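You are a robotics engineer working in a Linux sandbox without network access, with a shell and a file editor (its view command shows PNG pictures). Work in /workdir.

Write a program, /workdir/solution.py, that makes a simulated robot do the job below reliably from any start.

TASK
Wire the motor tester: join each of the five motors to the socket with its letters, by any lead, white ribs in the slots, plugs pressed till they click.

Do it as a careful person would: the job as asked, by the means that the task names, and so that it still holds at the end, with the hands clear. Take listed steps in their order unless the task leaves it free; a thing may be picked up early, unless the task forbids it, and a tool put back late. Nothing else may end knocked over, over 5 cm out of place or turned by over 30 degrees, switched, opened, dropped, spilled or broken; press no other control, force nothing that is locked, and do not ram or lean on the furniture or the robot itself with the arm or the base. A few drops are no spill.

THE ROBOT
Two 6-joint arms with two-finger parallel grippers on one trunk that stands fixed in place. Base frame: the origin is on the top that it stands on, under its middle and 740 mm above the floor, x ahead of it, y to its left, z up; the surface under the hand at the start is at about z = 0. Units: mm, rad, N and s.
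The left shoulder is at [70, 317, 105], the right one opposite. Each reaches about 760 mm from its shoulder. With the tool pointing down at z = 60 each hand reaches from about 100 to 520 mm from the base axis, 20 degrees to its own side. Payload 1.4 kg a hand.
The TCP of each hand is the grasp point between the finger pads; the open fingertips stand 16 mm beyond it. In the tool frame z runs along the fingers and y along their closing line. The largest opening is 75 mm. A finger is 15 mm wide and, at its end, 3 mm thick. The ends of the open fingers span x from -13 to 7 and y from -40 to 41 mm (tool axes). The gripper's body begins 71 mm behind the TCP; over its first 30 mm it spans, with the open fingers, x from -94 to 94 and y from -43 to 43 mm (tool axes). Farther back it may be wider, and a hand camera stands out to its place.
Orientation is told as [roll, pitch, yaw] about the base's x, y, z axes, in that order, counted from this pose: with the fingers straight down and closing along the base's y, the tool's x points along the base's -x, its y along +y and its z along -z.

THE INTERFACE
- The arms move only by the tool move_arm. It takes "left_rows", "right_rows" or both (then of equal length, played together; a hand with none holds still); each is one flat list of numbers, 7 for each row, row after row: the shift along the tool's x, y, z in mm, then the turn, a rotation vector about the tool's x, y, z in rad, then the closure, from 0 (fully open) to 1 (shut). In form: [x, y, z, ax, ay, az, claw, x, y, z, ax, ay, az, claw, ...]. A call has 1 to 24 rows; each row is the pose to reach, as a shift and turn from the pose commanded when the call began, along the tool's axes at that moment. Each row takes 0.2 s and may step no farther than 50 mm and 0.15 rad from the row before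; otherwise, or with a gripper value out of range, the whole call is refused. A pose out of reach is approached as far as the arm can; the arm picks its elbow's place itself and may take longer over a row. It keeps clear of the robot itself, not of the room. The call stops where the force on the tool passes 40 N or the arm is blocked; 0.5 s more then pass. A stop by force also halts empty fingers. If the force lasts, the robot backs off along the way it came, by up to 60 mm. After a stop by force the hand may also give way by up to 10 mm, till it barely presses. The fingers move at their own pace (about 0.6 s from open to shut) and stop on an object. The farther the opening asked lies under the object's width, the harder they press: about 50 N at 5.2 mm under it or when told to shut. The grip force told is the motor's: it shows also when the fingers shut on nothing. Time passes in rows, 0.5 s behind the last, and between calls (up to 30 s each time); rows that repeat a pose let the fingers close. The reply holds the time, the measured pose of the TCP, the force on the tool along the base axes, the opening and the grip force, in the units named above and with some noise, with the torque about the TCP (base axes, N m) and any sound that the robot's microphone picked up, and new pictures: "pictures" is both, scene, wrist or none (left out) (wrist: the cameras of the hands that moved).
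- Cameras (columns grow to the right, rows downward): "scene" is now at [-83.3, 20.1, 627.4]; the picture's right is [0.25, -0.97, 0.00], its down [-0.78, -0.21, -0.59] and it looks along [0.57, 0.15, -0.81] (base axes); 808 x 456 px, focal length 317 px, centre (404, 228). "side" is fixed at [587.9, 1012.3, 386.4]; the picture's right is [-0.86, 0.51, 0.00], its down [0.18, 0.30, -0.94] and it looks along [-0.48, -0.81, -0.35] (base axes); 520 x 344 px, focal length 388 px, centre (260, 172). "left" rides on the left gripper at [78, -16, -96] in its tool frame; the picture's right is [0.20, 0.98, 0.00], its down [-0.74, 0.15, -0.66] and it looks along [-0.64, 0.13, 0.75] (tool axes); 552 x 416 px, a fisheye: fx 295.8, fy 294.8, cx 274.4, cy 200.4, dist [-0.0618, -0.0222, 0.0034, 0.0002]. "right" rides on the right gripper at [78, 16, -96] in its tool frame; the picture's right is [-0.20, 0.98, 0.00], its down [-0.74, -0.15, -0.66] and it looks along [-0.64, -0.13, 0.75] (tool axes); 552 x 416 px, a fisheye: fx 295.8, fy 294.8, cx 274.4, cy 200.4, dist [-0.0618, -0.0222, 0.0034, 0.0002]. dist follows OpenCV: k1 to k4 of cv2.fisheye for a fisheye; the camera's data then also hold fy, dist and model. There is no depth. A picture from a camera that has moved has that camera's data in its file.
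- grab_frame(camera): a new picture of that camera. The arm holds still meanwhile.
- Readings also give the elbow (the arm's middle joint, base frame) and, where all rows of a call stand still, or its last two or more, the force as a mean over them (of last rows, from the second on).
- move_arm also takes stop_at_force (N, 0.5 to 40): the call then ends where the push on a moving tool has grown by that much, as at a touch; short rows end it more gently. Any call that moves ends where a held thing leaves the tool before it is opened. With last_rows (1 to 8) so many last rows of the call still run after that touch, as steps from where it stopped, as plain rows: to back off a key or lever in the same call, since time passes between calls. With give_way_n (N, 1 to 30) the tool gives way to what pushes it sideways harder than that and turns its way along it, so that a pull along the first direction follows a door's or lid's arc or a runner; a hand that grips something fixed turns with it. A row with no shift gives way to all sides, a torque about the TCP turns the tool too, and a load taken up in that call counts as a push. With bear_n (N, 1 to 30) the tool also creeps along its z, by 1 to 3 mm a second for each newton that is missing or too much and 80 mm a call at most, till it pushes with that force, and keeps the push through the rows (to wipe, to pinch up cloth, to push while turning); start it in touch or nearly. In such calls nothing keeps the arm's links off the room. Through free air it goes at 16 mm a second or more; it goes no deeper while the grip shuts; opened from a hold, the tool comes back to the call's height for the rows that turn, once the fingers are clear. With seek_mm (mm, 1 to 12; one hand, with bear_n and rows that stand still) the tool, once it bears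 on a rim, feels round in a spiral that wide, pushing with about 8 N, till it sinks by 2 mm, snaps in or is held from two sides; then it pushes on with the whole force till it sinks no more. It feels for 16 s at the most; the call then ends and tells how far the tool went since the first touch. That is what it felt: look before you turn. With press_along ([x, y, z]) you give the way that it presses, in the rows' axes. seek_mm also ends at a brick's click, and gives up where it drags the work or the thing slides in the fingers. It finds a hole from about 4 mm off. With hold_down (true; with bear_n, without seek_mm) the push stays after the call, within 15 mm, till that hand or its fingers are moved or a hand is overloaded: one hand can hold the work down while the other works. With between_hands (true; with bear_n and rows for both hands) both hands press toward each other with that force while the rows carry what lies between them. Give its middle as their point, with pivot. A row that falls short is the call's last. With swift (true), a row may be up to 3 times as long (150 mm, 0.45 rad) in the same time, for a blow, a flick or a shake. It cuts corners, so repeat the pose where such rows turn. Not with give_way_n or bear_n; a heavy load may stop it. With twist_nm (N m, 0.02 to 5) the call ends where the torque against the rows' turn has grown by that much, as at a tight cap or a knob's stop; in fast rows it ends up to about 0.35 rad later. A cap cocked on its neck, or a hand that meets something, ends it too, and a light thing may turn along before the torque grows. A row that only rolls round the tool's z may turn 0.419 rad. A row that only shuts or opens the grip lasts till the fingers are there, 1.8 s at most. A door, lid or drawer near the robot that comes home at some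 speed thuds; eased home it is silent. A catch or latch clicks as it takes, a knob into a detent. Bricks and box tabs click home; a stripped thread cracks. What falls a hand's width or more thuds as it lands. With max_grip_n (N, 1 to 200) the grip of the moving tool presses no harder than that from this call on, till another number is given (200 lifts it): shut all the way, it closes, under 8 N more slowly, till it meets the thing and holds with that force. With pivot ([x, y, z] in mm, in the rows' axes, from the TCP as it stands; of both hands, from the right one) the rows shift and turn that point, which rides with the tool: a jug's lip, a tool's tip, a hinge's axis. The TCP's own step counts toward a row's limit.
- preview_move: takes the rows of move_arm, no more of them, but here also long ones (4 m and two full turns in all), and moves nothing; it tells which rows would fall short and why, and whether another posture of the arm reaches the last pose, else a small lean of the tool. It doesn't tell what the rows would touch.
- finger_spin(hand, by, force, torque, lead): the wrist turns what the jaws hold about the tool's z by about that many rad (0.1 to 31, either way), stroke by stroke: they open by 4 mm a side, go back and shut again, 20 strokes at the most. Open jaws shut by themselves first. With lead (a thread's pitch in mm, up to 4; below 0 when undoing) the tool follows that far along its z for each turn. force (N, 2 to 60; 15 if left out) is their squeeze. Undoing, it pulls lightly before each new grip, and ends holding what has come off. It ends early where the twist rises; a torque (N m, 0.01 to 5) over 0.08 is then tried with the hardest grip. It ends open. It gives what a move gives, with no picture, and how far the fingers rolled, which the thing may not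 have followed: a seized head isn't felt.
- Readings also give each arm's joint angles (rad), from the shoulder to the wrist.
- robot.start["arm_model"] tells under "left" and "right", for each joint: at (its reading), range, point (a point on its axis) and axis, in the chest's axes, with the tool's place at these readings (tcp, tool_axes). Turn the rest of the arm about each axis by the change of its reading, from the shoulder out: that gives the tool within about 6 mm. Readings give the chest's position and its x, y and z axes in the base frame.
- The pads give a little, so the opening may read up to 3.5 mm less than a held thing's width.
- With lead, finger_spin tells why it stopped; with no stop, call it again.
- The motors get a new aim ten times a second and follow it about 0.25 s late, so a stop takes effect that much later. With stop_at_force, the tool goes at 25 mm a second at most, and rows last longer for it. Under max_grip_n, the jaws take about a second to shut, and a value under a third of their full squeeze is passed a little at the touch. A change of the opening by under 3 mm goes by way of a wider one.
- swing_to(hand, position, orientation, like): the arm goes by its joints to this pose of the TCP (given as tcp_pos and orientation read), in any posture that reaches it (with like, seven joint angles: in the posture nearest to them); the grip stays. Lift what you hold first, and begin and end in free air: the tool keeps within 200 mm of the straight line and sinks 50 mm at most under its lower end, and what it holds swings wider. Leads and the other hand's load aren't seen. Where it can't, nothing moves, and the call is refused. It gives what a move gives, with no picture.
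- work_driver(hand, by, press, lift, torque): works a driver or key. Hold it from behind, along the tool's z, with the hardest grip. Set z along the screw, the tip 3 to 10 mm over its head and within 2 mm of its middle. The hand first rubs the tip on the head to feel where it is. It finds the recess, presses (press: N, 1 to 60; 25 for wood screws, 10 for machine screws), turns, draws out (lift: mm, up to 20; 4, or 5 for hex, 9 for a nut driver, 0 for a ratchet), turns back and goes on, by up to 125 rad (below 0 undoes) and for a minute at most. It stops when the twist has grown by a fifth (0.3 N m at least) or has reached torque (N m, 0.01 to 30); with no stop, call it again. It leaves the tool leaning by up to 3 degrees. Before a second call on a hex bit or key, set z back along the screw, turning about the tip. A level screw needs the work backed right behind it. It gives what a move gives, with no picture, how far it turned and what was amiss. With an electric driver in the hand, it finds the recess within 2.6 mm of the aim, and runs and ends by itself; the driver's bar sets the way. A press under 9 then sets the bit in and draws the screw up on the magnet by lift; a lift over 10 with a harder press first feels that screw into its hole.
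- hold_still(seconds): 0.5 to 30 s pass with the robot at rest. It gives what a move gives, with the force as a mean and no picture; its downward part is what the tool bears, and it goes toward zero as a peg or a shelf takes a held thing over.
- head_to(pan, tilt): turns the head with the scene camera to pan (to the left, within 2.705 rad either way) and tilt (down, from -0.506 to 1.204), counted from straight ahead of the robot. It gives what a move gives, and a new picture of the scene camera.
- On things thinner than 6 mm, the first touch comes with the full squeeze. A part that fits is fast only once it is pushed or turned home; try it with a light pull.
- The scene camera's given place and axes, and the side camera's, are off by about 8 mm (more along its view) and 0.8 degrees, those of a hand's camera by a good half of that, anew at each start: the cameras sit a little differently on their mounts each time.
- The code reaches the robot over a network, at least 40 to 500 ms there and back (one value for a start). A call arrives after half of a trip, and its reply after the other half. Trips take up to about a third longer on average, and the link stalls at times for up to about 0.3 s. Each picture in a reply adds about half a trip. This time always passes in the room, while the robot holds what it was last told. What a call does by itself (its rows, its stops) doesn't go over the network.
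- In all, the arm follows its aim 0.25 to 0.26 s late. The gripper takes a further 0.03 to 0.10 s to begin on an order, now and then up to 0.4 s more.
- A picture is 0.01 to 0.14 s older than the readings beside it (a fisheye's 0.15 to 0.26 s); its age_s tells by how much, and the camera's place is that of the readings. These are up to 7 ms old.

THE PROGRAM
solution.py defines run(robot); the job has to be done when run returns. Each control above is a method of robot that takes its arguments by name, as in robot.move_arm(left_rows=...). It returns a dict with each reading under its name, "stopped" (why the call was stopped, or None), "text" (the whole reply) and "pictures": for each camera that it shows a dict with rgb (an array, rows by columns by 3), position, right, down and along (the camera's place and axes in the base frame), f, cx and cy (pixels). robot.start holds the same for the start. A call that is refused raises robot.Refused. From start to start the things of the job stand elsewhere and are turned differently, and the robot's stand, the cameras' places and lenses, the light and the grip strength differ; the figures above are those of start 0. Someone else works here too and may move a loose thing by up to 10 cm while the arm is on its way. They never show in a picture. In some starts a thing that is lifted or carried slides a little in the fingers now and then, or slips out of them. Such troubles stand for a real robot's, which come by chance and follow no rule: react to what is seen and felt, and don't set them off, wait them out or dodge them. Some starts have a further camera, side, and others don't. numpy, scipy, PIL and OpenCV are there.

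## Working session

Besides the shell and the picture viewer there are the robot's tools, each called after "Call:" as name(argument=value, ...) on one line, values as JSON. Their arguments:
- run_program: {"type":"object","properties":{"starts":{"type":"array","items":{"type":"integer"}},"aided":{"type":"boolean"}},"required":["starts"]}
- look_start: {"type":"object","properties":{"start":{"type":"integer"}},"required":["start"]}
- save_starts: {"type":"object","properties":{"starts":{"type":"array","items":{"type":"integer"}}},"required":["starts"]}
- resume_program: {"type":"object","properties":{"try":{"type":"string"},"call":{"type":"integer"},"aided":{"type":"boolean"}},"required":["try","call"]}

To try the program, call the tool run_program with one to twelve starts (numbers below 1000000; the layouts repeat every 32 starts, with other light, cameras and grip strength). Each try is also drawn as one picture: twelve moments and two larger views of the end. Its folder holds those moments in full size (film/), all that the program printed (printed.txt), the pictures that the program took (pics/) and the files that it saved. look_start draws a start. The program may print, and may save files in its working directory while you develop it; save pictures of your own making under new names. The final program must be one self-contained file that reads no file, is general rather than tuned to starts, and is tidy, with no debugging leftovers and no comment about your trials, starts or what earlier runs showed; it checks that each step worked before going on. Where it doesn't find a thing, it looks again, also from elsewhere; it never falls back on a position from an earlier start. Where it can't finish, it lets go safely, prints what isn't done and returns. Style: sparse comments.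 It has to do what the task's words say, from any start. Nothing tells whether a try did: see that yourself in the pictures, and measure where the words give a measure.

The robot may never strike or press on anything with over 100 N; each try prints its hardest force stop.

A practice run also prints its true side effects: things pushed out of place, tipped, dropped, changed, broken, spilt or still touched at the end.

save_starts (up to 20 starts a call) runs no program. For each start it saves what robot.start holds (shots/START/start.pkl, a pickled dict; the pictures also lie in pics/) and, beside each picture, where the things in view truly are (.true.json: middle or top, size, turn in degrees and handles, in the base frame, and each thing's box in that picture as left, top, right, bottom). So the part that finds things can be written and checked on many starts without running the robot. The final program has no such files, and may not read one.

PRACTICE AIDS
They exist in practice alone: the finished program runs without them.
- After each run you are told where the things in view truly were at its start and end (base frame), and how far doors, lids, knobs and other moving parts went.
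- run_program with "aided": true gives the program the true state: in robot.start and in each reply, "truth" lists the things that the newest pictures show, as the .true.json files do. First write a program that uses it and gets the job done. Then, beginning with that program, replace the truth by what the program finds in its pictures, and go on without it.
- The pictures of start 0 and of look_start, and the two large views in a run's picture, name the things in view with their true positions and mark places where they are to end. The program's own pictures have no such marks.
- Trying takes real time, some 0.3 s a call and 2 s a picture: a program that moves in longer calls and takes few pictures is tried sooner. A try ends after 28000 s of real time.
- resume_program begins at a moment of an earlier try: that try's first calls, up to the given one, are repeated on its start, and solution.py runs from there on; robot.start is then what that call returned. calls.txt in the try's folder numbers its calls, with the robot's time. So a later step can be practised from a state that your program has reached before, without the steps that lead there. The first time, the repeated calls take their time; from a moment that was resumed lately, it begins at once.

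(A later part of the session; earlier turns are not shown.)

Call:
run_program(starts=[100,103,105,108,110,113,115,118,121,123,126,129])

```text
start 100: the program ran to its end; ended at 845 s after 333 calls; force stops 0; side effects: none; picture: runs/042_start100/film.png
truly, at the start (base frame, mm): red-plugged lead middle [153.0, 595.0, 3.0]; red lead plug middle [140.0, 487.0, 6.0], turned 5.0 degrees; red lead plug middle [183.0, 491.0, 6.0], turned 5.0 degrees; blue-plugged lead middle [280.0, 627.0, 3.0]; blue lead plug middle [228.0, 532.0, 6.0], turned -17.0 degrees; blue lead plug middle [270.0, 520.0, 6.0], turned -17.0 degrees; green-plugged lead middle [416.0, 626.0, 3.0]; green lead plug middle [379.0, 525.0, 6.0], turned -9.0 degrees; green lead plug middle [423.0, 518.0, 6.0], turned -9.0 degrees; yellow-plugged lead middle [46.0, -63.0, 3.0]; yellow lead plug middle [74.0, 42.0, 6.0], turned 154.0 degrees; yellow lead plug middle [113.0, 22.0, 6.0], turned 154.0 degrees; orange-plugged lead middle [223.0, -99.0, 3.0]; orange lead plug middle [210.0, 9.0, 6.0], turned 175.0 degrees; orange lead plug middle [254.0, 5.0, 6.0], turned 175.0 degrees; ring gear middle [240.0, -265.0, 14.0], turned -90.0 degrees
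truly, at the end (base frame, mm): red-plugged lead middle [287.0, 395.0, 78.0]; red lead plug middle [192.0, 370.0, 48.0], turned -89.0 degrees; red lead plug middle [302.0, 340.0, 69.0], turned -90.0 degrees; blue-plugged lead middle [268.0, 276.0, 70.0]; blue lead plug middle [192.0, 320.0, 48.0], turned -90.0 degrees; blue lead plug middle [303.0, 200.0, 70.0], turned -90.0 degrees; green-plugged lead middle [269.0, 335.0, 71.0]; green lead plug middle [192.0, 270.0, 48.0], turned -90.0 degrees; green lead plug middle [302.0, 410.0, 69.0], turned -90.0 degrees; yellow-plugged lead middle [259.0, 132.0, 71.0]; yellow lead plug middle [192.0, 220.0, 48.0], turned -91.0 degrees; yellow lead plug middle [302.0, 130.0, 69.0], turned -90.0 degrees; orange-plugged lead middle [287.0, 190.0, 68.0]; orange lead plug middle [192.0, 170.0, 48.0], turned -91.0 degrees; orange lead plug middle [302.0, 270.0, 69.0], turned -91.0 degrees; ring gear middle [240.0, -265.0, 14.0], turned -90.0 degrees
All five motors are joined.

start 103: the program ran to its end; ended at 3434 s after 1205 calls; force stops 1, the hardest at 40 N; side effects: none; picture: runs/042_start103/film.png
truly, at the start (base frame, mm): red-plugged lead middle [91.0, 650.0, 3.0]; red lead plug middle [125.0, 548.0, 6.0], turned 30.0 degrees; red lead plug middle [163.0, 570.0, 6.0], turned 30.0 degrees; blue-plugged lead middle [250.0, 677.0, 5.0]; blue lead plug middle [219.0, 570.0, 6.0], turned -6.0 degrees; blue lead plug middle [251.0, 576.0, 7.0], turned -16.0 degrees; green-plugged lead middle [274.0, 681.0, 4.0]; green lead plug middle [309.0, 580.0, 6.0], turned 30.0 degrees; green lead plug middle [348.0, 601.0, 6.0], turned 33.0 degrees; yellow-plugged lead middle [175.0, -31.0, 3.0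]; yellow lead plug middle [114.0, 59.0, 6.0], turned -158.0 degrees; yellow lead plug middle [155.0, 76.0, 6.0], turned -158.0 degrees; orange-plugged lead middle [321.0, -24.0, 3.0]; orange lead plug middle [349.0, 81.0, 6.0], turned 153.0 degrees; orange lead plug middle [388.0, 61.0, 6.0], turned 153.0 degrees; wiring chart middle [517.0, 393.0, 133.0], turned -82.0 degrees
truly, at the end (base frame, mm): red-plugged lead middle [260.0, 429.0, 89.0]; red lead plug middle [302.0, 390.0, 70.0], turned -89.0 degrees; red lead plug middle [191.0, 420.0, 49.0], turned -91.0 degrees; blue-plugged lead middle [232.0, 289.0, 72.0]; blue lead plug middle [192.0, 370.0, 49.0], turned -90.0 degrees; blue lead plug middle [302.0, 250.0, 69.0], turned -90.0 degrees; green-plugged lead middle [226.0, 175.0, 39.0]; green lead plug middle [302.0, 180.0, 70.0], turned -91.0 degrees; green lead plug middle [188.0, 128.0, 12.0], turned 32.0 degrees; yellow-plugged lead middle [247.0, 244.0, 73.0]; yellow lead plug middle [192.0, 220.0, 48.0], turned -91.0 degrees; yellow lead plug middle [301.0, 320.0, 70.0], turned -90.0 degrees; orange-plugged lead middle [321.0, -23.0, 3.0]; orange lead plug middle [349.0, 82.0, 6.0], turned 156.0 degrees; orange lead plug middle [388.0, 61.0, 6.0], turned 153.0 degrees; ring gear middle [240.0, -215.0, 14.0], turned -90.0 degrees
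Trying anew: out of reach
Trying anew: the fingers closed to 19.0 mm
Trying anew: the fingers closed to 19.4 mm
Trying anew: the fingers closed to 2.7 mm
Trying anew: the plug had to be laid elsewhere
Trying anew: out of reach
Trying anew: out of reach
Trying anew: the plug had to be laid elsewhere
Trying anew: the fingers closed to 20.7 mm
Trying anew: the plug is held the wrong way
Trying anew: the plug lies badly
Trying anew: stopped in row 10 (left hand): the force on the tool passed its limit at 40 N (the readings are from after the stop); the commanded pose is now the measured one
Trying anew: the plug has moved to where it cannot be taken this way
Trying anew: the plug lies badly
Trying anew: the plug is held the wrong way
Trying anew: the plug lies badly
Trying anew: the plug has moved to where it cannot be taken this way
Trying anew: the plug has moved to where it cannot be taken this way
Trying anew: the plug had to be laid elsewhere
Trying anew: the plug is held the wrong way
Trying anew: the plug has moved to where it cannot be taken this way
Trying anew: the fingers closed to 0.0 mm
Trying anew: stopped in row 6 (left hand): the held thing left the tool; the commanded pose is now the measured one
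Trying anew: the plug is held the wrong way
Trying anew: out of reach
Trying anew: something is in the way of the hand
Trying anew: the fingers stand 6.5 mm apart
Trying anew: the plug has moved to where it cannot be taken this way
Trying anew: stopped in row 15 (left hand): the held thing left the tool; the commanded pose is now the measured one
Trying anew: the plug is held the wrong way
Trying anew: the plug has moved to where it cannot be taken this way
Trying anew: the plug is held the wrong way
Trying anew: stopped in row 15 (left hand): the held thing left the tool; the commanded pose is now the measured one
Trying anew: the plug is held the wrong way
Trying anew: the plug is held the wrong way
Trying anew: the plug is held the wrong way
Trying anew: no plug shows between the fingers
Trying anew: no plug shows between the fingers
Trying anew: no plug shows between the fingers
Not joined: ZL, ZR.

start 105: the program ran to its end; ended at 1164 s after 409 calls; force stops 0; side effects: none; picture: runs/042_start105/film.png
truly, at the start (base frame, mm): red-plugged lead middle [133.0, 528.0, 3.0]; red lead plug middle [77.0, 436.0, 6.0], turned -19.0 degrees; red lead plug middle [118.0, 421.0, 6.0], turned -19.0 degrees; blue-plugged lead middle [223.0, 607.0, 3.0]; blue lead plug middle [244.0, 501.0, 6.0], turned 23.0 degrees; blue lead plug middle [285.0, 518.0, 6.0], turned 23.0 degrees; green-plugged lead middle [392.0, 638.0, 3.0]; green lead plug middle [362.0, 534.0, 6.0], turned -5.0 degrees; green lead plug middle [406.0, 530.0, 6.0], turned -5.0 degrees; yellow-plugged lead middle [103.0, 20.0, 3.0]; yellow lead plug middle [83.0, 127.0, 6.0], turned 179.0 degrees; yellow lead plug middle [127.0, 126.0, 6.0], turned 179.0 degrees;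 orange-plugged lead middle [379.0, -62.0, 3.0]; orange lead plug middle [364.0, 45.0, 6.0], turned 176.0 degrees; orange lead plug middle [408.0, 42.0, 6.0], turned 176.0 degrees; ring gear middle [290.0, -265.0, 14.0], turned -90.0 degrees
truly, at the end (base frame, mm): red-plugged lead middle [280.0, 384.0, 92.0]; red lead plug middle [242.0, 270.0, 48.0], turned -90.0 degrees; red lead plug middle [352.0, 410.0, 69.0], turned -90.0 degrees; blue-plugged lead middle [306.0, 275.0, 60.0]; blue lead plug middle [242.0, 320.0, 48.0], turned -90.0 degrees; blue lead plug middle [352.0, 200.0, 70.0], turned -91.0 degrees; green-plugged lead middle [347.0, 376.0, 104.0]; green lead plug middle [242.0, 370.0, 48.0], turned -89.0 degrees; green lead plug middle [353.0, 340.0, 70.0], turned -90.0 degrees; yellow-plugged lead middle [309.0, 131.0, 70.0]; yellow lead plug middle [242.0, 220.0, 48.0], turned -90.0 degrees; yellow lead plug middle [352.0, 130.0, 69.0], turned -90.0 degrees; orange-plugged lead middle [338.0, 191.0, 67.0]; orange lead plug middle [242.0, 170.0, 48.0], turned -90.0 degrees; orange lead plug middle [352.0, 270.0, 69.0], turned -90.0 degrees; ring gear middle [290.0, -265.0, 14.0], turned -90.0 degrees
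Trying anew: stopped in row 7 (left hand): the held thing left the tool; the commanded pose is now the measured one
Trying anew: stopped in row 7 (left hand): the held thing left the tool; the commanded pose is now the measured one
All five motors are joined.

start 108: the program ran to its end; ended at 898 s after 329 calls; force stops 0; side effects: none; picture: runs/042_start108/film.png
truly, at the start (base frame, mm): red-plugged lead middle [115.0, 573.0, 3.0]; red lead plug middle [153.0, 472.0, 6.0], turned 32.0 degrees; red lead plug middle [190.0, 496.0, 6.0], turned 32.0 degrees; blue-plugged lead middle [229.0, 608.0, 3.0]; blue lead plug middle [241.0, 501.0, 6.0], turned 18.0 degrees; blue lead plug middle [283.0, 515.0, 6.0], turned 18.0 degrees; green-plugged lead middle [396.0, 633.0, 3.0]; green lead plug middle [360.0, 531.0, 6.0], turned -8.0 degrees; green lead plug middle [403.0, 524.0, 6.0], turned -8.0 degrees; yellow-plugged lead middle [193.0, -50.0, 3.0]; yellow lead plug middle [195.0, 58.0, 6.0], turned 167.0 degrees; yellow lead plug middle [238.0, 49.0, 6.0], turned 167.0 degrees; orange-plugged lead middle [276.0, -58.0, 3.0]; orange lead plug middle [288.0, 49.0, 6.0], turned 162.0 degrees; orange lead plug middle [329.0, 36.0, 6.0], turned 162.0 degrees; ring gear middle [290.0, -265.0, 14.0], turned -90.0 degrees
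truly, at the end (base frame, mm): red-plugged lead middle [308.0, 375.0, 55.0]; red lead plug middle [242.0, 370.0, 48.0], turned -90.0 degrees; red lead plug middle [352.0, 340.0, 69.0], turned -90.0 degrees; blue-plugged lead middle [303.0, 266.0, 60.0]; blue lead plug middle [242.0, 320.0, 48.0], turned -90.0 degrees; blue lead plug middle [353.0, 200.0, 70.0], turned -92.0 degrees; green-plugged lead middle [290.0, 374.0, 69.0]; green lead plug middle [242.0, 270.0, 48.0], turned -90.0 degrees; green lead plug middle [352.0, 410.0, 69.0], turned -90.0 degrees; yellow-plugged lead middle [314.0, 134.0, 71.0]; yellow lead plug middle [242.0, 220.0, 48.0], turned -90.0 degrees; yellow lead plug middle [352.0, 130.0, 69.0], turned -90.0 degrees; orange-plugged lead middle [338.0, 191.0, 67.0]; orange lead plug middle [242.0, 170.0, 49.0], turned -90.0 degrees; orange lead plug middle [352.0, 270.0, 69.0], turned -90.0 degrees; ring gear middle [290.0, -265.0, 14.0], turned -90.0 degrees
All five motors are joined.

start 110: the program ran to its end; ended at 1702 s after 606 calls; force stops 0; side effects: none; picture: runs/042_start110/film.png
truly, at the start (base frame, mm): red-plugged lead middle [111.0, 543.0, 3.0]; red lead plug middle [41.0, 461.0, 6.0], turned -28.0 degrees; red lead plug middle [80.0, 440.0, 6.0], turned -28.0 degrees; blue-plugged lead middle [256.0, 550.0, 4.0]; blue lead plug middle [219.0, 445.0, 6.0], turned -11.0 degrees; blue lead plug middle [249.0, 450.0, 6.0], turned -18.0 degrees; green-plugged lead middle [314.0, 546.0, 4.0]; green lead plug middle [306.0, 442.0, 6.0], turned 9.0 degrees; green lead plug middle [348.0, 441.0, 6.0], turned 9.0 degrees; yellow-plugged lead middle [143.0, -159.0, 3.0]; yellow lead plug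 middle [122.0, -53.0, 6.0], turned 180.0 degrees; yellow lead plug middle [166.0, -53.0, 6.0], turned 180.0 degrees; orange-plugged lead middle [388.0, -98.0, 3.0]; orange lead plug middle [325.0, -11.0, 6.0], turned -156.0 degrees; orange lead plug middle [365.0, 7.0, 6.0], turned -156.0 degrees; ring gear middle [240.0, -315.0, 14.0], turned -90.0 degrees
truly, at the end (base frame, mm): red-plugged lead middle [253.0, 269.0, 96.0]; red lead plug middle [192.0, 220.0, 48.0], turned -90.0 degrees; red lead plug middle [302.0, 360.0, 69.0], turned -89.0 degrees; blue-plugged lead middle [256.0, 205.0, 66.0]; blue lead plug middle [192.0, 270.0, 48.0], turned -89.0 degrees; blue lead plug middle [302.0, 150.0, 70.0], turned -90.0 degrees; green-plugged lead middle [216.0, 272.0, 71.0]; green lead plug middle [302.0, 290.0, 69.0], turned -90.0 degrees; green lead plug middle [192.0, 320.0, 48.0], turned -90.0 degrees; yellow-plugged lead middle [247.0, 200.0, 88.0]; yellow lead plug middle [192.0, 120.0, 48.0], turned -90.0 degrees; yellow lead plug middle [302.0, 220.0, 70.0], turned -90.0 degrees; orange-plugged lead middle [254.0, 83.0, 72.0]; orange lead plug middle [192.0, 170.0, 49.0], turned -90.0 degrees; orange lead plug middle [302.0, 80.0, 69.0], turned -90.0 degrees; ring gear middle [240.0, -315.0, 14.0], turned -90.0 degrees
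Trying anew: something is in the way of the hand
Trying anew: the plug lies badly
Trying anew: something is in the way of the hand
Trying anew: the plug lies badly
Trying anew: the plug lies badly
Trying anew: the plug is not where it was
Trying anew: the plug has moved to where it cannot be taken this way
Trying anew: the plug has moved to where it cannot be taken this way
Trying anew: the plug lies badly
Trying anew: the plug lies badly
Trying anew: the plug is held the wrong way
Trying anew: the plug is held the wrong way
Trying anew: the plug is not where it was
Trying anew: the plug lies badly
Trying anew: the plug has moved to where it cannot be taken this way
Trying anew: the plug lies badly
Trying anew: something is in the way of the hand
All five motors are joined.

start 113: the program ran to its end; ended at 878 s after 339 calls; force stops 0; side effects: none; picture: runs/042_start113/film.png
truly, at the start (base frame, mm): red-plugged lead middle [152.0, 538.0, 3.0]; red lead plug middle [75.0, 462.0, 6.0], turned -33.0 degrees; red lead plug middle [112.0, 438.0, 6.0], turned -33.0 degrees; blue-plugged lead middle [261.0, 636.0, 3.0]; blue lead plug middle [274.0, 528.0, 6.0], turned 18.0 degrees; blue lead plug middle [315.0, 542.0, 6.0], turned 18.0 degrees; green-plugged lead middle [395.0, 614.0, 3.0]; green lead plug middle [388.0, 505.0, 6.0], turned 8.0 degrees; green lead plug middle [431.0, 511.0, 6.0], turned 8.0 degrees; yellow-plugged lead middle [95.0, 32.0, 3.0]; yellow lead plug middle [60.0, 135.0, 6.0], turned -173.0 degrees; yellow lead plug middle [103.0, 140.0, 6.0], turned -173.0 degrees; orange-plugged lead middle [405.0, -64.0, 3.0]; orange lead plug middle [321.0, 4.0, 6.0], turned -141.0 degrees; orange lead plug middle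 [355.0, 32.0, 6.0], turned -141.0 degrees; ring gear middle [290.0, -265.0, 14.0], turned -90.0 degrees
truly, at the end (base frame, mm): red-plugged lead middle [281.0, 361.0, 81.0]; red lead plug middle [242.0, 270.0, 48.0], turned -90.0 degrees; red lead plug middle [352.0, 410.0, 69.0], turned -90.0 degrees; blue-plugged lead middle [311.0, 267.0, 58.0]; blue lead plug middle [242.0, 320.0, 48.0], turned -90.0 degrees; blue lead plug middle [352.0, 200.0, 69.0], turned -90.0 degrees; green-plugged lead middle [332.0, 400.0, 74.0]; green lead plug middle [242.0, 370.0, 49.0], turned -90.0 degrees; green lead plug middle [352.0, 340.0, 69.0], turned -90.0 degrees; yellow-plugged lead middle [297.0, 130.0, 84.0]; yellow lead plug middle [242.0, 220.0, 49.0], turned -91.0 degrees; yellow lead plug middle [352.0, 130.0, 69.0], turned -91.0 degrees; orange-plugged lead middle [334.0, 185.0, 80.0]; orange lead plug middle [242.0, 170.0, 49.0], turned -90.0 degrees; orange lead plug middle [352.0, 270.0, 69.0], turned -90.0 degrees; ring gear middle [290.0, -265.0, 14.0], turned -90.0 degrees
All five motors are joined.

start 115: the program ran to its end; ended at 870 s after 336 calls; force stops 0; side effects: none; picture: runs/042_start115/film.png
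truly, at the start (base frame, mm): red-plugged lead middle [241.0, 641.0, 3.0]; red lead plug middle [184.0, 549.0, 6.0], turned -20.0 degrees; red lead plug middle [226.0, 534.0, 6.0], turned -20.0 degrees; blue-plugged lead middle [309.0, 592.0, 3.0]; blue lead plug middle [278.0, 488.0, 6.0], turned -5.0 degrees; blue lead plug middle [322.0, 485.0, 6.0], turned -5.0 degrees; green-plugged lead middle [416.0, 605.0, 3.0]; green lead plug middle [360.0, 512.0, 6.0], turned -20.0 degrees; green lead plug middle [401.0, 497.0, 6.0], turned -20.0 degrees; yellow-plugged lead middle [102.0, 20.0, 3.0]; yellow lead plug middle [65.0, 122.0, 6.0], turned -172.0 degrees; yellow lead plug middle [109.0, 129.0, 6.0], turned -172.0 degrees; orange-plugged lead middle [302.0, -62.0, 3.0]; orange lead plug middle [338.0, 40.0, 6.0], turned 149.0 degrees; orange lead plug middle [376.0, 17.0, 6.0], turned 149.0 degrees; ring gear middle [290.0, -265.0, 14.0], turned -90.0 degrees
truly, at the end (base frame, mm): red-plugged lead middle [321.0, 389.0, 76.0]; red lead plug middle [242.0, 370.0, 48.0], turned -90.0 degrees; red lead plug middle [352.0, 340.0, 69.0], turned -90.0 degrees; blue-plugged lead middle [300.0, 262.0, 60.0]; blue lead plug middle [242.0, 320.0, 48.0], turned -90.0 degrees; blue lead plug middle [352.0, 200.0, 70.0], turned -91.0 degrees; green-plugged lead middle [286.0, 382.0, 85.0]; green lead plug middle [242.0, 270.0, 48.0], turned -90.0 degrees; green lead plug middle [352.0, 410.0, 69.0], turned -89.0 degrees; yellow-plugged lead middle [305.0, 132.0, 75.0]; yellow lead plug middle [242.0, 220.0, 49.0], turned -91.0 degrees; yellow lead plug middle [352.0, 130.0, 69.0], turned -90.0 degrees; orange-plugged lead middle [340.0, 193.0, 71.0]; orange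 lead plug middle [242.0, 170.0, 49.0], turned -91.0 degrees; orange lead plug middle [352.0, 270.0, 69.0], turned -90.0 degrees; ring gear middle [290.0, -265.0, 14.0], turned -90.0 degrees
All five motors are joined.

start 118: the program ran to its end; ended at 931 s after 332 calls; force stops 0; side effects: none; picture: runs/042_start118/film.png
truly, at the start (base frame, mm): red-plugged lead middle [37.0, 526.0, 3.0]; red lead plug middle [81.0, 427.0, 6.0], turned 36.0 degrees; red lead plug middle [116.0, 452.0, 6.0], turned 36.0 degrees; blue-plugged lead middle [270.0, 604.0, 3.0]; blue lead plug middle [263.0, 497.0, 6.0], turned 8.0 degrees; blue lead plug middle [307.0, 503.0, 6.0], turned 8.0 degrees; green-plugged lead middle [475.0, 603.0, 3.0]; green lead plug middle [457.0, 496.0, 6.0], turned 2.0 degrees; green lead plug middle [501.0, 498.0, 6.0], turned 2.0 degrees; yellow-plugged lead middle [161.0, -61.0, 3.0]; yellow lead plug middle [166.0, 47.0, 6.0], turned 165.0 degrees; yellow lead plug middle [208.0, 36.0, 6.0], turned 165.0 degrees; orange-plugged lead middle [295.0, -95.0, 3.0]; orange lead plug middle [292.0, 13.0, 6.0], turned 170.0 degrees; orange lead plug middle [335.0, 6.0, 6.0], turned 170.0 degrees; ring gear middle [290.0, -265.0, 14.0], turned -90.0 degrees
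truly, at the end (base frame, mm): red-plugged lead middle [335.0, 398.0, 75.0]; red lead plug middle [242.0, 370.0, 48.0], turned -89.0 degrees; red lead plug middle [352.0, 340.0, 69.0], turned -90.0 degrees; blue-plugged lead middle [308.0, 270.0, 62.0]; blue lead plug middle [242.0, 320.0, 48.0], turned -90.0 degrees; blue lead plug middle [352.0, 200.0, 69.0], turned -90.0 degrees; green-plugged lead middle [287.0, 385.0, 91.0]; green lead plug middle [242.0, 270.0, 48.0], turned -89.0 degrees; green lead plug middle [352.0, 410.0, 69.0], turned -90.0 degrees; yellow-plugged lead middle [295.0, 147.0, 70.0]; yellow lead plug middle [243.0, 220.0, 49.0], turned -90.0 degrees; yellow lead plug middle [352.0, 130.0, 70.0], turned -90.0 degrees; orange-plugged lead middle [340.0, 191.0, 70.0]; orange lead plug middle [242.0, 170.0, 48.0], turned -91.0 degrees; orange lead plug middle [352.0, 270.0, 69.0], turned -91.0 degrees; ring gear middle [290.0, -265.0, 14.0], turned -90.0 degrees
All five motors are joined.

start 121: the program ran to its end; ended at 963 s after 364 calls; force stops 0; side effects: none; picture: runs/042_start121/film.png
truly, at the start (base frame, mm): red-plugged lead middle [201.0, 647.0, 3.0]; red lead plug middle [181.0, 541.0, 6.0], turned 1.0 degrees; red lead plug middle [225.0, 542.0, 6.0], turned 1.0 degrees; blue-plugged lead middle [302.0, 620.0, 3.0]; blue lead plug middle [271.0, 517.0, 6.0], turned -5.0 degrees; blue lead plug middle [315.0, 513.0, 6.0], turned -5.0 degrees; green-plugged lead middle [380.0, 601.0, 3.0]; green lead plug middle [392.0, 493.0, 6.0], turned 18.0 degrees; green lead plug middle [433.0, 507.0, 6.0], turned 18.0 degrees; yellow-plugged lead middle [66.0, -24.0, 3.0]; yellow lead plug middle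 [57.0, 84.0, 6.0], turned 173.0 degrees; yellow lead plug middle [101.0, 79.0, 6.0], turned 173.0 degrees; orange-plugged lead middle [330.0, -105.0, 3.0]; orange lead plug middle [312.0, 2.0, 6.0], turned 178.0 degrees; orange lead plug middle [356.0, 1.0, 6.0], turned 178.0 degrees; ring gear middle [290.0, -265.0, 14.0], turned -90.0 degrees
truly, at the end (base frame, mm): red-plugged lead middle [320.0, 371.0, 73.0]; red lead plug middle [242.0, 370.0, 48.0], turned -90.0 degrees; red lead plug middle [352.0, 340.0, 69.0], turned -90.0 degrees; blue-plugged lead middle [341.0, 289.0, 75.0]; blue lead plug middle [242.0, 320.0, 48.0], turned -90.0 degrees; blue lead plug middle [352.0, 200.0, 70.0], turned -90.0 degrees; green-plugged lead middle [291.0, 376.0, 75.0]; green lead plug middle [242.0, 270.0, 48.0], turned -90.0 degrees; green lead plug middle [352.0, 410.0, 69.0], turned -90.0 degrees; yellow-plugged lead middle [312.0, 132.0, 73.0]; yellow lead plug middle [242.0, 220.0, 48.0], turned -90.0 degrees; yellow lead plug middle [352.0, 130.0, 69.0], turned -90.0 degrees; orange-plugged lead middle [341.0, 193.0, 70.0]; orange lead plug middle [242.0, 170.0, 48.0], turned -90.0 degrees; orange lead plug middle [352.0, 270.0, 69.0], turned -90.0 degrees; ring gear middle [290.0, -265.0, 14.0], turned -90.0 degrees
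Trying anew: the plug is held the wrong way
All five motors are joined.

start 123: the program ran to its end; ended at 1004 s after 346 calls; force stops 0; side effects: none; picture: runs/042_start123/film.png
truly, at the start (base frame, mm): red-plugged lead middle [204.0, 602.0, 3.0]; red lead plug middle [158.0, 505.0, 6.0], turned -14.0 degrees; red lead plug middle [200.0, 494.0, 6.0], turned -14.0 degrees; blue-plugged lead middle [295.0, 608.0, 3.0]; blue lead plug middle [261.0, 505.0, 6.0], turned -6.0 degrees; blue lead plug middle [305.0, 500.0, 6.0], turned -6.0 degrees; green-plugged lead middle [397.0, 623.0, 3.0]; green lead plug middle [419.0, 517.0, 6.0], turned 23.0 degrees; green lead plug middle [460.0, 534.0, 6.0], turned 23.0 degrees; yellow-plugged lead middle [113.0, -15.0, 3.0]; yellow lead plug middle [79.0, 88.0, 6.0], turned -173.0 degrees; yellow lead plug middle [122.0, 93.0, 6.0], turned -173.0 degrees; orange-plugged lead middle [351.0, -62.0, 3.0]; orange lead plug middle [373.0, 44.0, 6.0], turned 157.0 degrees; orange lead plug middle [413.0, 27.0, 6.0], turned 157.0 degrees; ring gear middle [290.0, -265.0, 14.0], turned -90.0 degrees
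truly, at the end (base frame, mm): red-plugged lead middle [310.0, 376.0, 57.0]; red lead plug middle [242.0, 370.0, 48.0], turned -89.0 degrees; red lead plug middle [352.0, 340.0, 69.0], turned -90.0 degrees; blue-plugged lead middle [314.0, 267.0, 64.0]; blue lead plug middle [242.0, 320.0, 48.0], turned -90.0 degrees; blue lead plug middle [352.0, 200.0, 70.0], turned -89.0 degrees; green-plugged lead middle [300.0, 343.0, 64.0]; green lead plug middle [242.0, 270.0, 48.0], turned -90.0 degrees; green lead plug middle [352.0, 410.0, 69.0], turned -90.0 degrees; yellow-plugged lead middle [311.0, 131.0, 72.0]; yellow lead plug middle [242.0, 220.0, 48.0], turned -90.0 degrees; yellow lead plug middle [352.0, 130.0, 69.0], turned -90.0 degrees; orange-plugged lead middle [338.0, 192.0, 68.0]; orange lead plug middle [242.0, 170.0, 48.0], turned -90.0 degrees; orange lead plug middle [352.0, 270.0, 69.0], turned -90.0 degrees; ring gear middle [290.0, -265.0, 14.0], turned -90.0 degrees
Trying anew: the fingers stand 2.7 mm apart
All five motors are joined.

start 126: the program ran to its end; ended at 1333 s after 488 calls; force stops 0; side effects: none; picture: runs/042_start126/film.png
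truly, at the start (base frame, mm): red-plugged lead middle [131.0, 580.0, 3.0]; red lead plug middle [98.0, 477.0, 6.0], turned -6.0 degrees; red lead plug middle [142.0, 472.0, 6.0], turned -6.0 degrees; blue-plugged lead middle [197.0, 646.0, 3.0]; blue lead plug middle [218.0, 539.0, 6.0], turned 22.0 degrees; blue lead plug middle [258.0, 556.0, 6.0], turned 22.0 degrees; green-plugged lead middle [360.0, 647.0, 3.0]; green lead plug middle [324.0, 545.0, 6.0], turned -8.0 degrees; green lead plug middle [367.0, 539.0, 6.0], turned -8.0 degrees; yellow-plugged lead middle [115.0, 2.0, 3.0]; yellow lead plug middle [145.0, 107.0, 6.0], turned 152.0 degrees; yellow lead plug middle [184.0, 86.0, 6.0], turned 153.0 degrees; orange-plugged lead middle [322.0, -39.0, 3.0]; orange lead plug middle [319.0, 69.0, 6.0], turned 169.0 degrees; orange lead plug middle [363.0, 61.0, 6.0], turned 169.0 degrees; ring gear middle [290.0, -215.0, 14.0], turned -90.0 degrees
truly, at the end (base frame, mm): red-plugged lead middle [336.0, 395.0, 76.0]; red lead plug middle [242.0, 320.0, 48.0], turned -90.0 degrees; red lead plug middle [352.0, 460.0, 69.0], turned -90.0 degrees; blue-plugged lead middle [323.0, 328.0, 74.0]; blue lead plug middle [242.0, 370.0, 48.0], turned -90.0 degrees; blue lead plug middle [352.0, 250.0, 70.0], turned -89.0 degrees; green-plugged lead middle [337.0, 443.0, 80.0]; green lead plug middle [242.0, 420.0, 48.0], turned -90.0 degrees; green lead plug middle [352.0, 390.0, 69.0], turned -90.0 degrees; yellow-plugged lead middle [311.0, 183.0, 69.0]; yellow lead plug middle [242.0, 270.0, 48.0], turned -90.0 degrees; yellow lead plug middle [352.0, 180.0, 69.0], turned -90.0 degrees; orange-plugged lead middle [338.0, 241.0, 66.0]; orange lead plug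 middle [242.0, 220.0, 49.0], turned -90.0 degrees; orange lead plug middle [352.0, 320.0, 69.0], turned -90.0 degrees; ring gear middle [290.0, -215.0, 14.0], turned -90.0 degrees
Trying anew: the plug is held the wrong way
Trying anew: the plug is held the wrong way
Trying anew: the plug lies badly
Trying anew: the plug lies badly
Trying anew: out of reach
All five motors are joined.

start 129: the program ran to its end; ended at 977 s after 333 calls; force stops 0; side effects: none; picture: runs/042_start129/film.png
truly, at the start (base frame, mm): red-plugged lead middle [229.0, 604.0, 3.0]; red lead plug middle [185.0, 516.0, 6.0], turned -32.0 degrees; red lead plug middle [223.0, 493.0, 6.0], turned -32.0 degrees; blue-plugged lead middle [281.0, 654.0, 3.0]; blue lead plug middle [251.0, 550.0, 6.0], turned -5.0 degrees; blue lead plug middle [294.0, 546.0, 6.0], turned -5.0 degrees; green-plugged lead middle [385.0, 628.0, 3.0]; green lead plug middle [360.0, 523.0, 6.0], turned -2.0 degrees; green lead plug middle [404.0, 522.0, 6.0], turned -2.0 degrees; yellow-plugged lead middle [135.0, 48.0, 3.0]; yellow lead plug middle [85.0, 144.0, 6.0], turned -164.0 degrees; yellow lead plug middle [127.0, 156.0, 6.0], turned -164.0 degrees; orange-plugged lead middle [297.0, -102.0, 3.0]; orange lead plug middle [317.0, 5.0, 6.0], turned 158.0 degrees; orange lead plug middle [358.0, -12.0, 6.0], turned 158.0 degrees; ring gear middle [290.0, -265.0, 14.0], turned -90.0 degrees
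truly, at the end (base frame, mm): red-plugged lead middle [302.0, 374.0, 59.0]; red lead plug middle [242.0, 370.0, 49.0], turned -90.0 degrees; red lead plug middle [351.0, 340.0, 70.0], turned -90.0 degrees; blue-plugged lead middle [311.0, 272.0, 68.0]; blue lead plug middle [242.0, 320.0, 48.0], turned -90.0 degrees; blue lead plug middle [352.0, 200.0, 69.0], turned -91.0 degrees; green-plugged lead middle [295.0, 381.0, 73.0]; green lead plug middle [242.0, 270.0, 48.0], turned -90.0 degrees; green lead plug middle [352.0, 410.0, 69.0], turned -90.0 degrees; yellow-plugged lead middle [310.0, 131.0, 71.0]; yellow lead plug middle [242.0, 220.0, 48.0], turned -91.0 degrees; yellow lead plug middle [352.0, 130.0, 69.0], turned -91.0 degrees; orange-plugged lead middle [338.0, 190.0, 67.0]; orange lead plug middle [242.0, 170.0, 48.0], turned -91.0 degrees; orange lead plug middle [352.0, 270.0, 69.0], turned -91.0 degrees; ring gear middle [290.0, -265.0, 14.0], turned -90.0 degrees
All five motors are joined.
```

```bash
cd /workdir && ls runs/042_start103 && ls runs/042_start103/film && ls runs/042_start103/pics | wc -l && head -c 1500 runs/042_start103/calls.txt
```

```text
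calls.txt
film
film.png
pics
printed.txt
solution.py
00_0s.png
01_80s.png
02_176s.png
03_280s.png
04_562s.png
05_861s.png
06_1194s.png
07_1645s.png
08_2254s.png
09_2632s.png
10_3073s.png
11_3434s.png
1118
1 1.3 s swing_to
2 4.8 s move_arm
3 6.0 s head_to
4 9.3 s move_arm
5 12.2 s move_arm
6 14.8 s move_arm
7 19.7 s move_arm
8 23.0 s move_arm
9 28.4 s move_arm
10 36.6 s move_arm
11 38.6 s move_arm
12 40.6 s move_arm
13 41.8 s move_arm
14 42.8 s move_arm
15 45.4 s move_arm
16 47.4 s move_arm
17 51.4 s move_arm
18 55.1 s move_arm
19 56.9 s move_arm
20 59.2 s move_arm
21 60.3 s move_arm
22 62.5 s move_arm
23 64.4 s move_arm
24 69.2 s move_arm
25 74.6 s move_arm
26 77.2 s move_arm
27 80.2 s move_arm
28 81.8 s move_arm
29 84.8 s move_arm
30 86.3 s move_arm
31 87.6 s move_arm
32 90.0 s move_arm
33 94.7 s move_arm
34 98.6 s move_arm
35 100.8 s move_arm
36 102.8 s move_arm
37 103.8 s move_arm
38 104.7 s move_arm
39 107.5 s move_arm
40 109.5 s move_arm
41 115.3 s move_arm
42 116.4 s move_arm
43 120.1 s move_arm
44 122.7 s move_arm
45 125.3 s move_arm
46 126.7 s move_arm
47 129.2 s move_arm
48 130.7 s move_arm
49 136.1 s move_arm
50 138.9 s move_arm
51 141.7 s move_arm
52 143.6 s move_arm
53 146.2 s move_arm
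54 147.5 s move_arm
55 148.8 s move_arm
56 151.0 s move_arm
57 154.8 s move_arm
58 157.2 s move_arm
59 158.7 s move_arm
60 161.4 s move_arm
61 162.8 s move_arm
62 166.3 s move_arm
63 169.1 s move_arm
64 171.9 s move_arm
65 173.8 s move_arm
66 176.1 s move_arm
67 177.5 s move_arm
68 178.8 s move_arm
69 180.9 s move_arm
70 186.5 s move_arm
71 191.8 s move_arm
72 193.7 s move_arm
73 196.3 s move_arm
74 198.2 s move_arm
75 200.3 s move_arm
76 204.8 s move_arm
77 208.5 s move_arm
78 210.2
```

View /workdir/runs/042_start103/film.png

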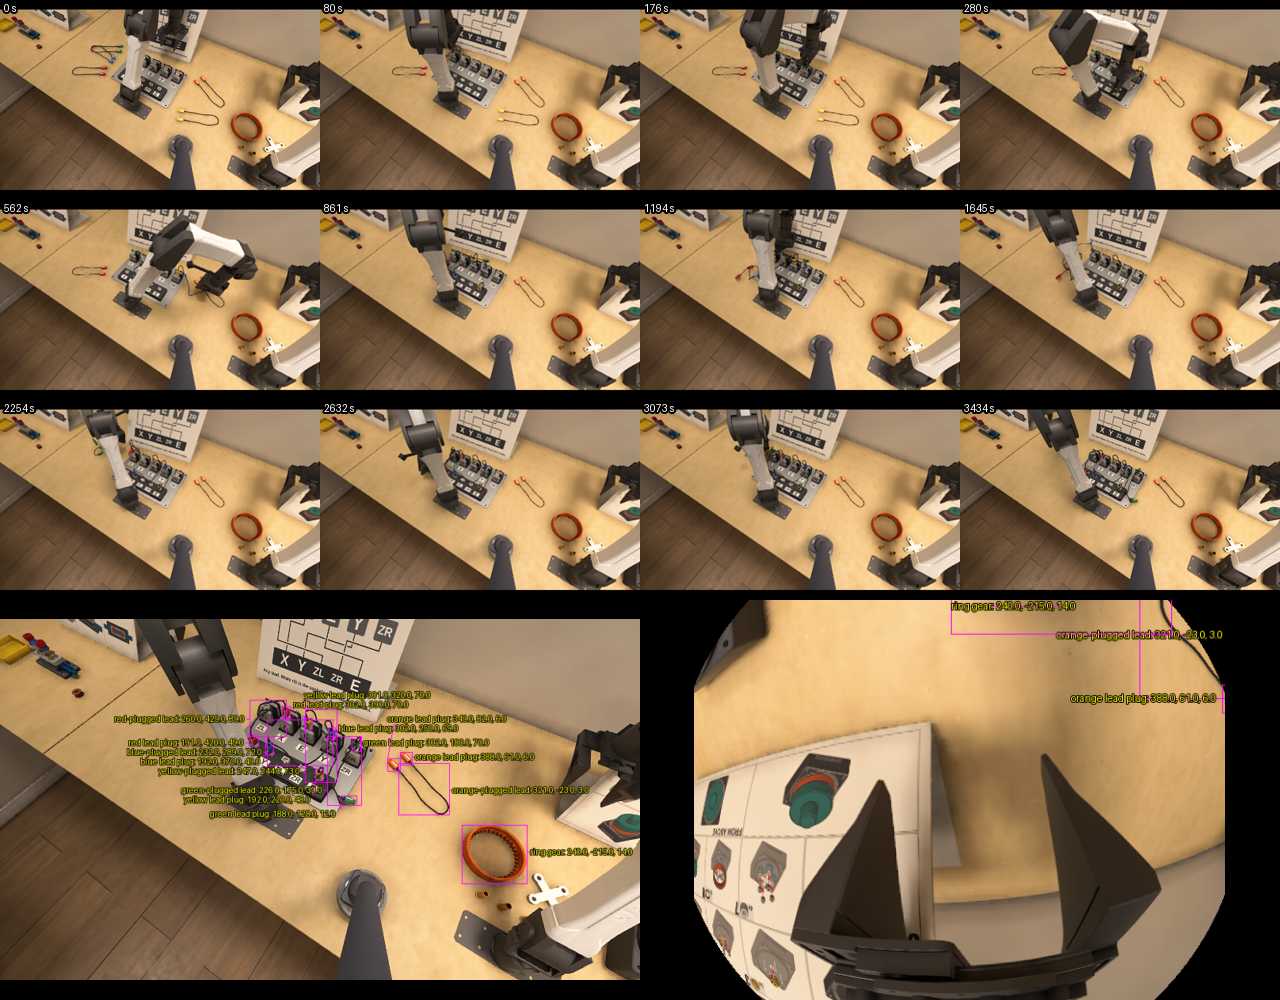

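View /workdir/runs/042_start110/film.png

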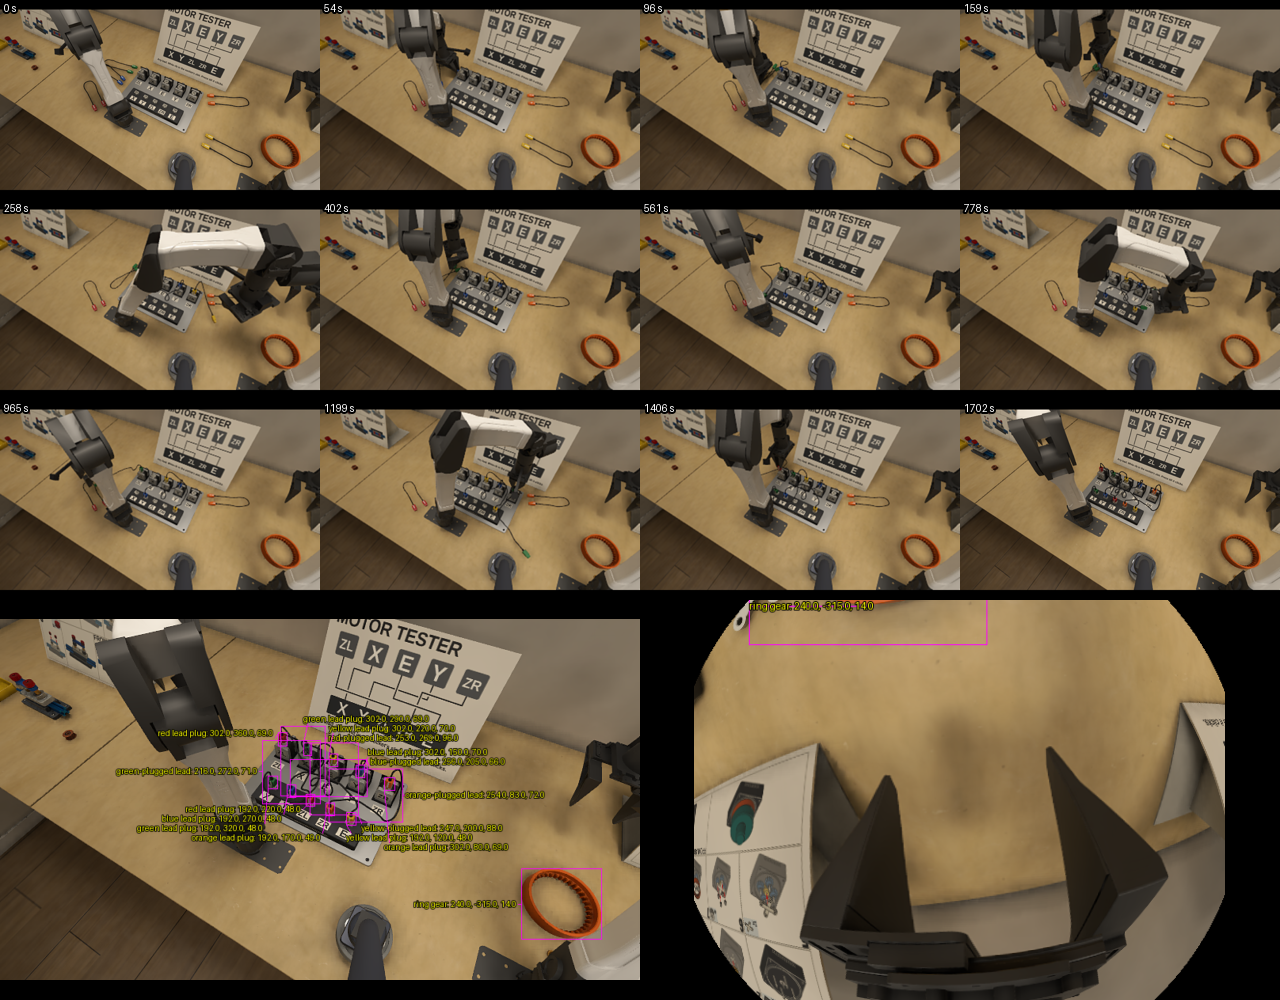

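```bash
cd /workdir && ls runs/042_start103/pics | head -8; ls runs/042_start103/pics | tail -4; cat runs/042_start103/pics/$(ls runs/042_start103/pics | grep json | sed -n 20p); echo; head -c 600 runs/042_start103/printed.txt; cat at.py; grep -v "move_arm$" runs/042_start103/calls.txt | head -40
```

```text
000_left.json
000_left.png
000_right.json
000_right.png
000_scene.json
000_scene.png
000_side.json
000_side.png
998_left.json
998_left.png
999_left.json
999_left.png
{"position": [187.1, 703.1, 185.3], "right": [0.7411, 0.668, 0.0679], "down": [0.4941, -0.611, 0.6185], "along": [0.4546, -0.4248, -0.7829], "f": 295.8, "cx": 274.4, "cy": 200.4, "fy": 294.8, "dist": [-0.0618, -0.0222, 0.0034, 0.0002], "model": "fisheye", "age_s": 0.181}
Trying anew: out of reach
Trying anew: the fingers closed to 19.0 mm
Trying anew: the fingers closed to 19.4 mm
Trying anew: the fingers closed to 2.7 mm
Trying anew: the plug had to be laid elsewhere
Trying anew: out of reach
Trying anew: out of reach
Trying anew: the plug had to be laid elsewhere
Trying anew: the fingers closed to 20.7 mm
Trying anew: the plug is held the wrong way
Trying anew: the plug lies badly
Trying anew: stopped in row 10 (left hand): the force on the tool passed its limit at 40 N (the readings are from after the stop); the commanded pose is now the measured one
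Tryingfrom dev import *
# at.py RUN start:time[:k] ... -> whole wrist pictures, the k-th snap at or after that time
ims=[]; cache={}
for a in sys.argv[2:]:
    s,t,*k=a.split(':'); R=cache.setdefault(s,None) or records(sys.argv[1],int(s)); cache[s]=R
    i=next(i for i,d in enumerate(R) if d['clock']>=float(t))+int((k or [0])[0]); d=R[i]
    im=cv2.imread(d['pic']); im=(255*(im/255.)**.75).astype(np.uint8); cv2.putText(im,f"{s} #{i} t{d['clock']:.0f} {d['text']}",(4,16),0,.55,(0,0,255),2); ims.append(im[:340])
mosaic(ims,3 if len(ims)>4 else 2)
1 1.3 s swing_to
3 6.0 s head_to
539 1511.8 s swing_to
843 2413.0 s swing_to
912 2624.4 s swing_to
995 2859.9 s swing_to
1082 3093.1 s swing_to
```

```bash
cd /workdir && cat > sheet.py <<'E'
import sys,glob,cv2,numpy as np
d,a,b=sys.argv[1],int(sys.argv[2]),int(sys.argv[3]); step=int(sys.argv[4]) if len(sys.argv)>4 else 1
cols=int(sys.argv[5]) if len(sys.argv)>5 else 6
T={int(l.split()[0]):float(l.split()[1]) for l in open(f'runs/{d}/calls.txt')}
F=sorted((int(f.split('/')[-1].split('_')[0]),f) for f in glob.glob(f'runs/{d}/pics/*_left.png'))
F=[f for f in F if a<=f[0]<=b][::step]
w=1920//cols; ims=[]
for k,f in F:
    im=cv2.imread(f)[:330,40:512]; im=(255*(im/255.)**.75).astype(np.uint8); im=cv2.resize(im,(w,int(w*330/472)),interpolation=cv2.INTER_AREA)
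    cv2.putText(im,f"{k} t{T.get(k,0):.0f}",(3,14),0,.5,(0,0,255),2); ims.append(im)
while len(ims)%cols: ims.append(ims[0]*0)
cv2.imwrite('v/a.png',np.vstack([np.hstack(ims[i:i+cols]) for i in range(0,len(ims),cols)])); print(len(F))
E
python3 sheet.py 042_start103 170 330 2 6
```

```text
30
```

View /workdir/v/a.png

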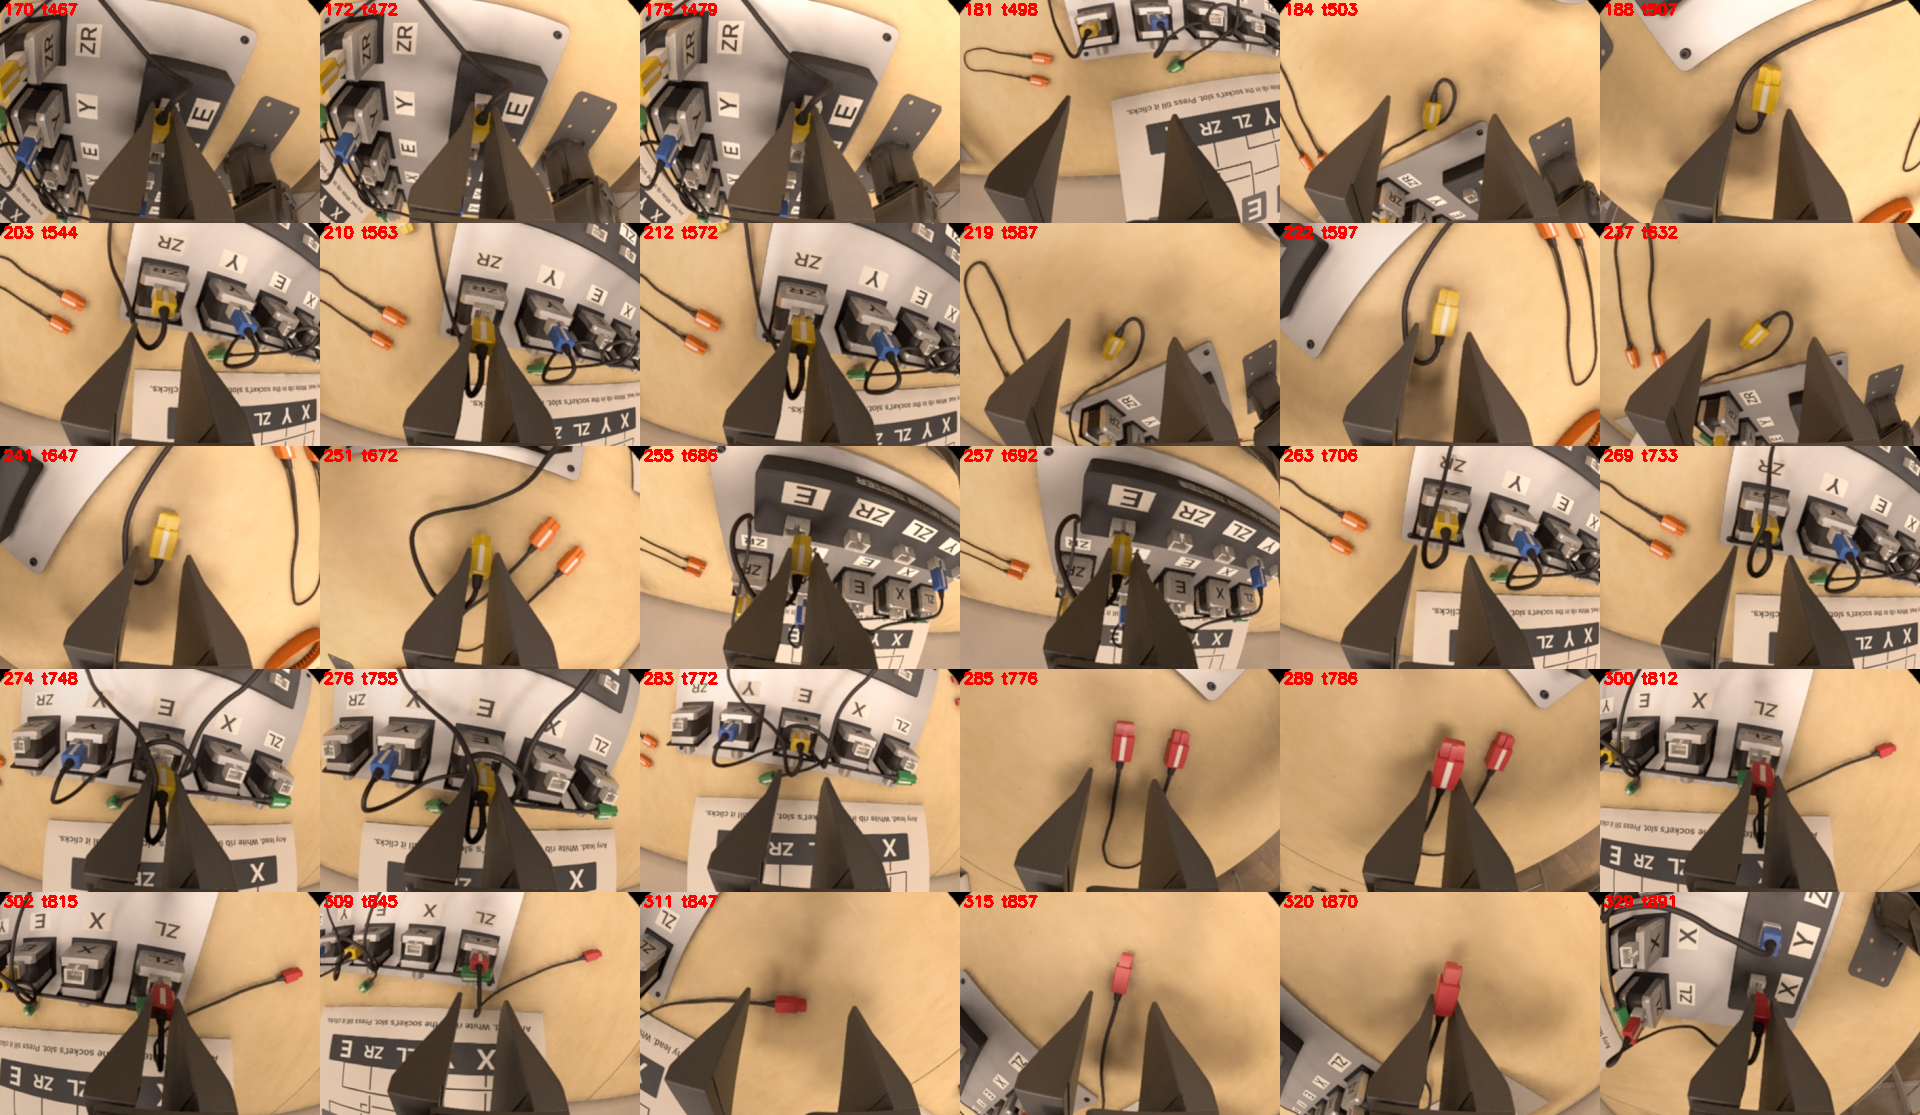

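```bash
cd /workdir && python3 sheet.py 042_start103 0 125 2 6; cp v/a.png v/a1.png; python3 sheet.py 042_start110 0 125 2 6; cp v/a.png v/a2.png
```

```text
22
21
```

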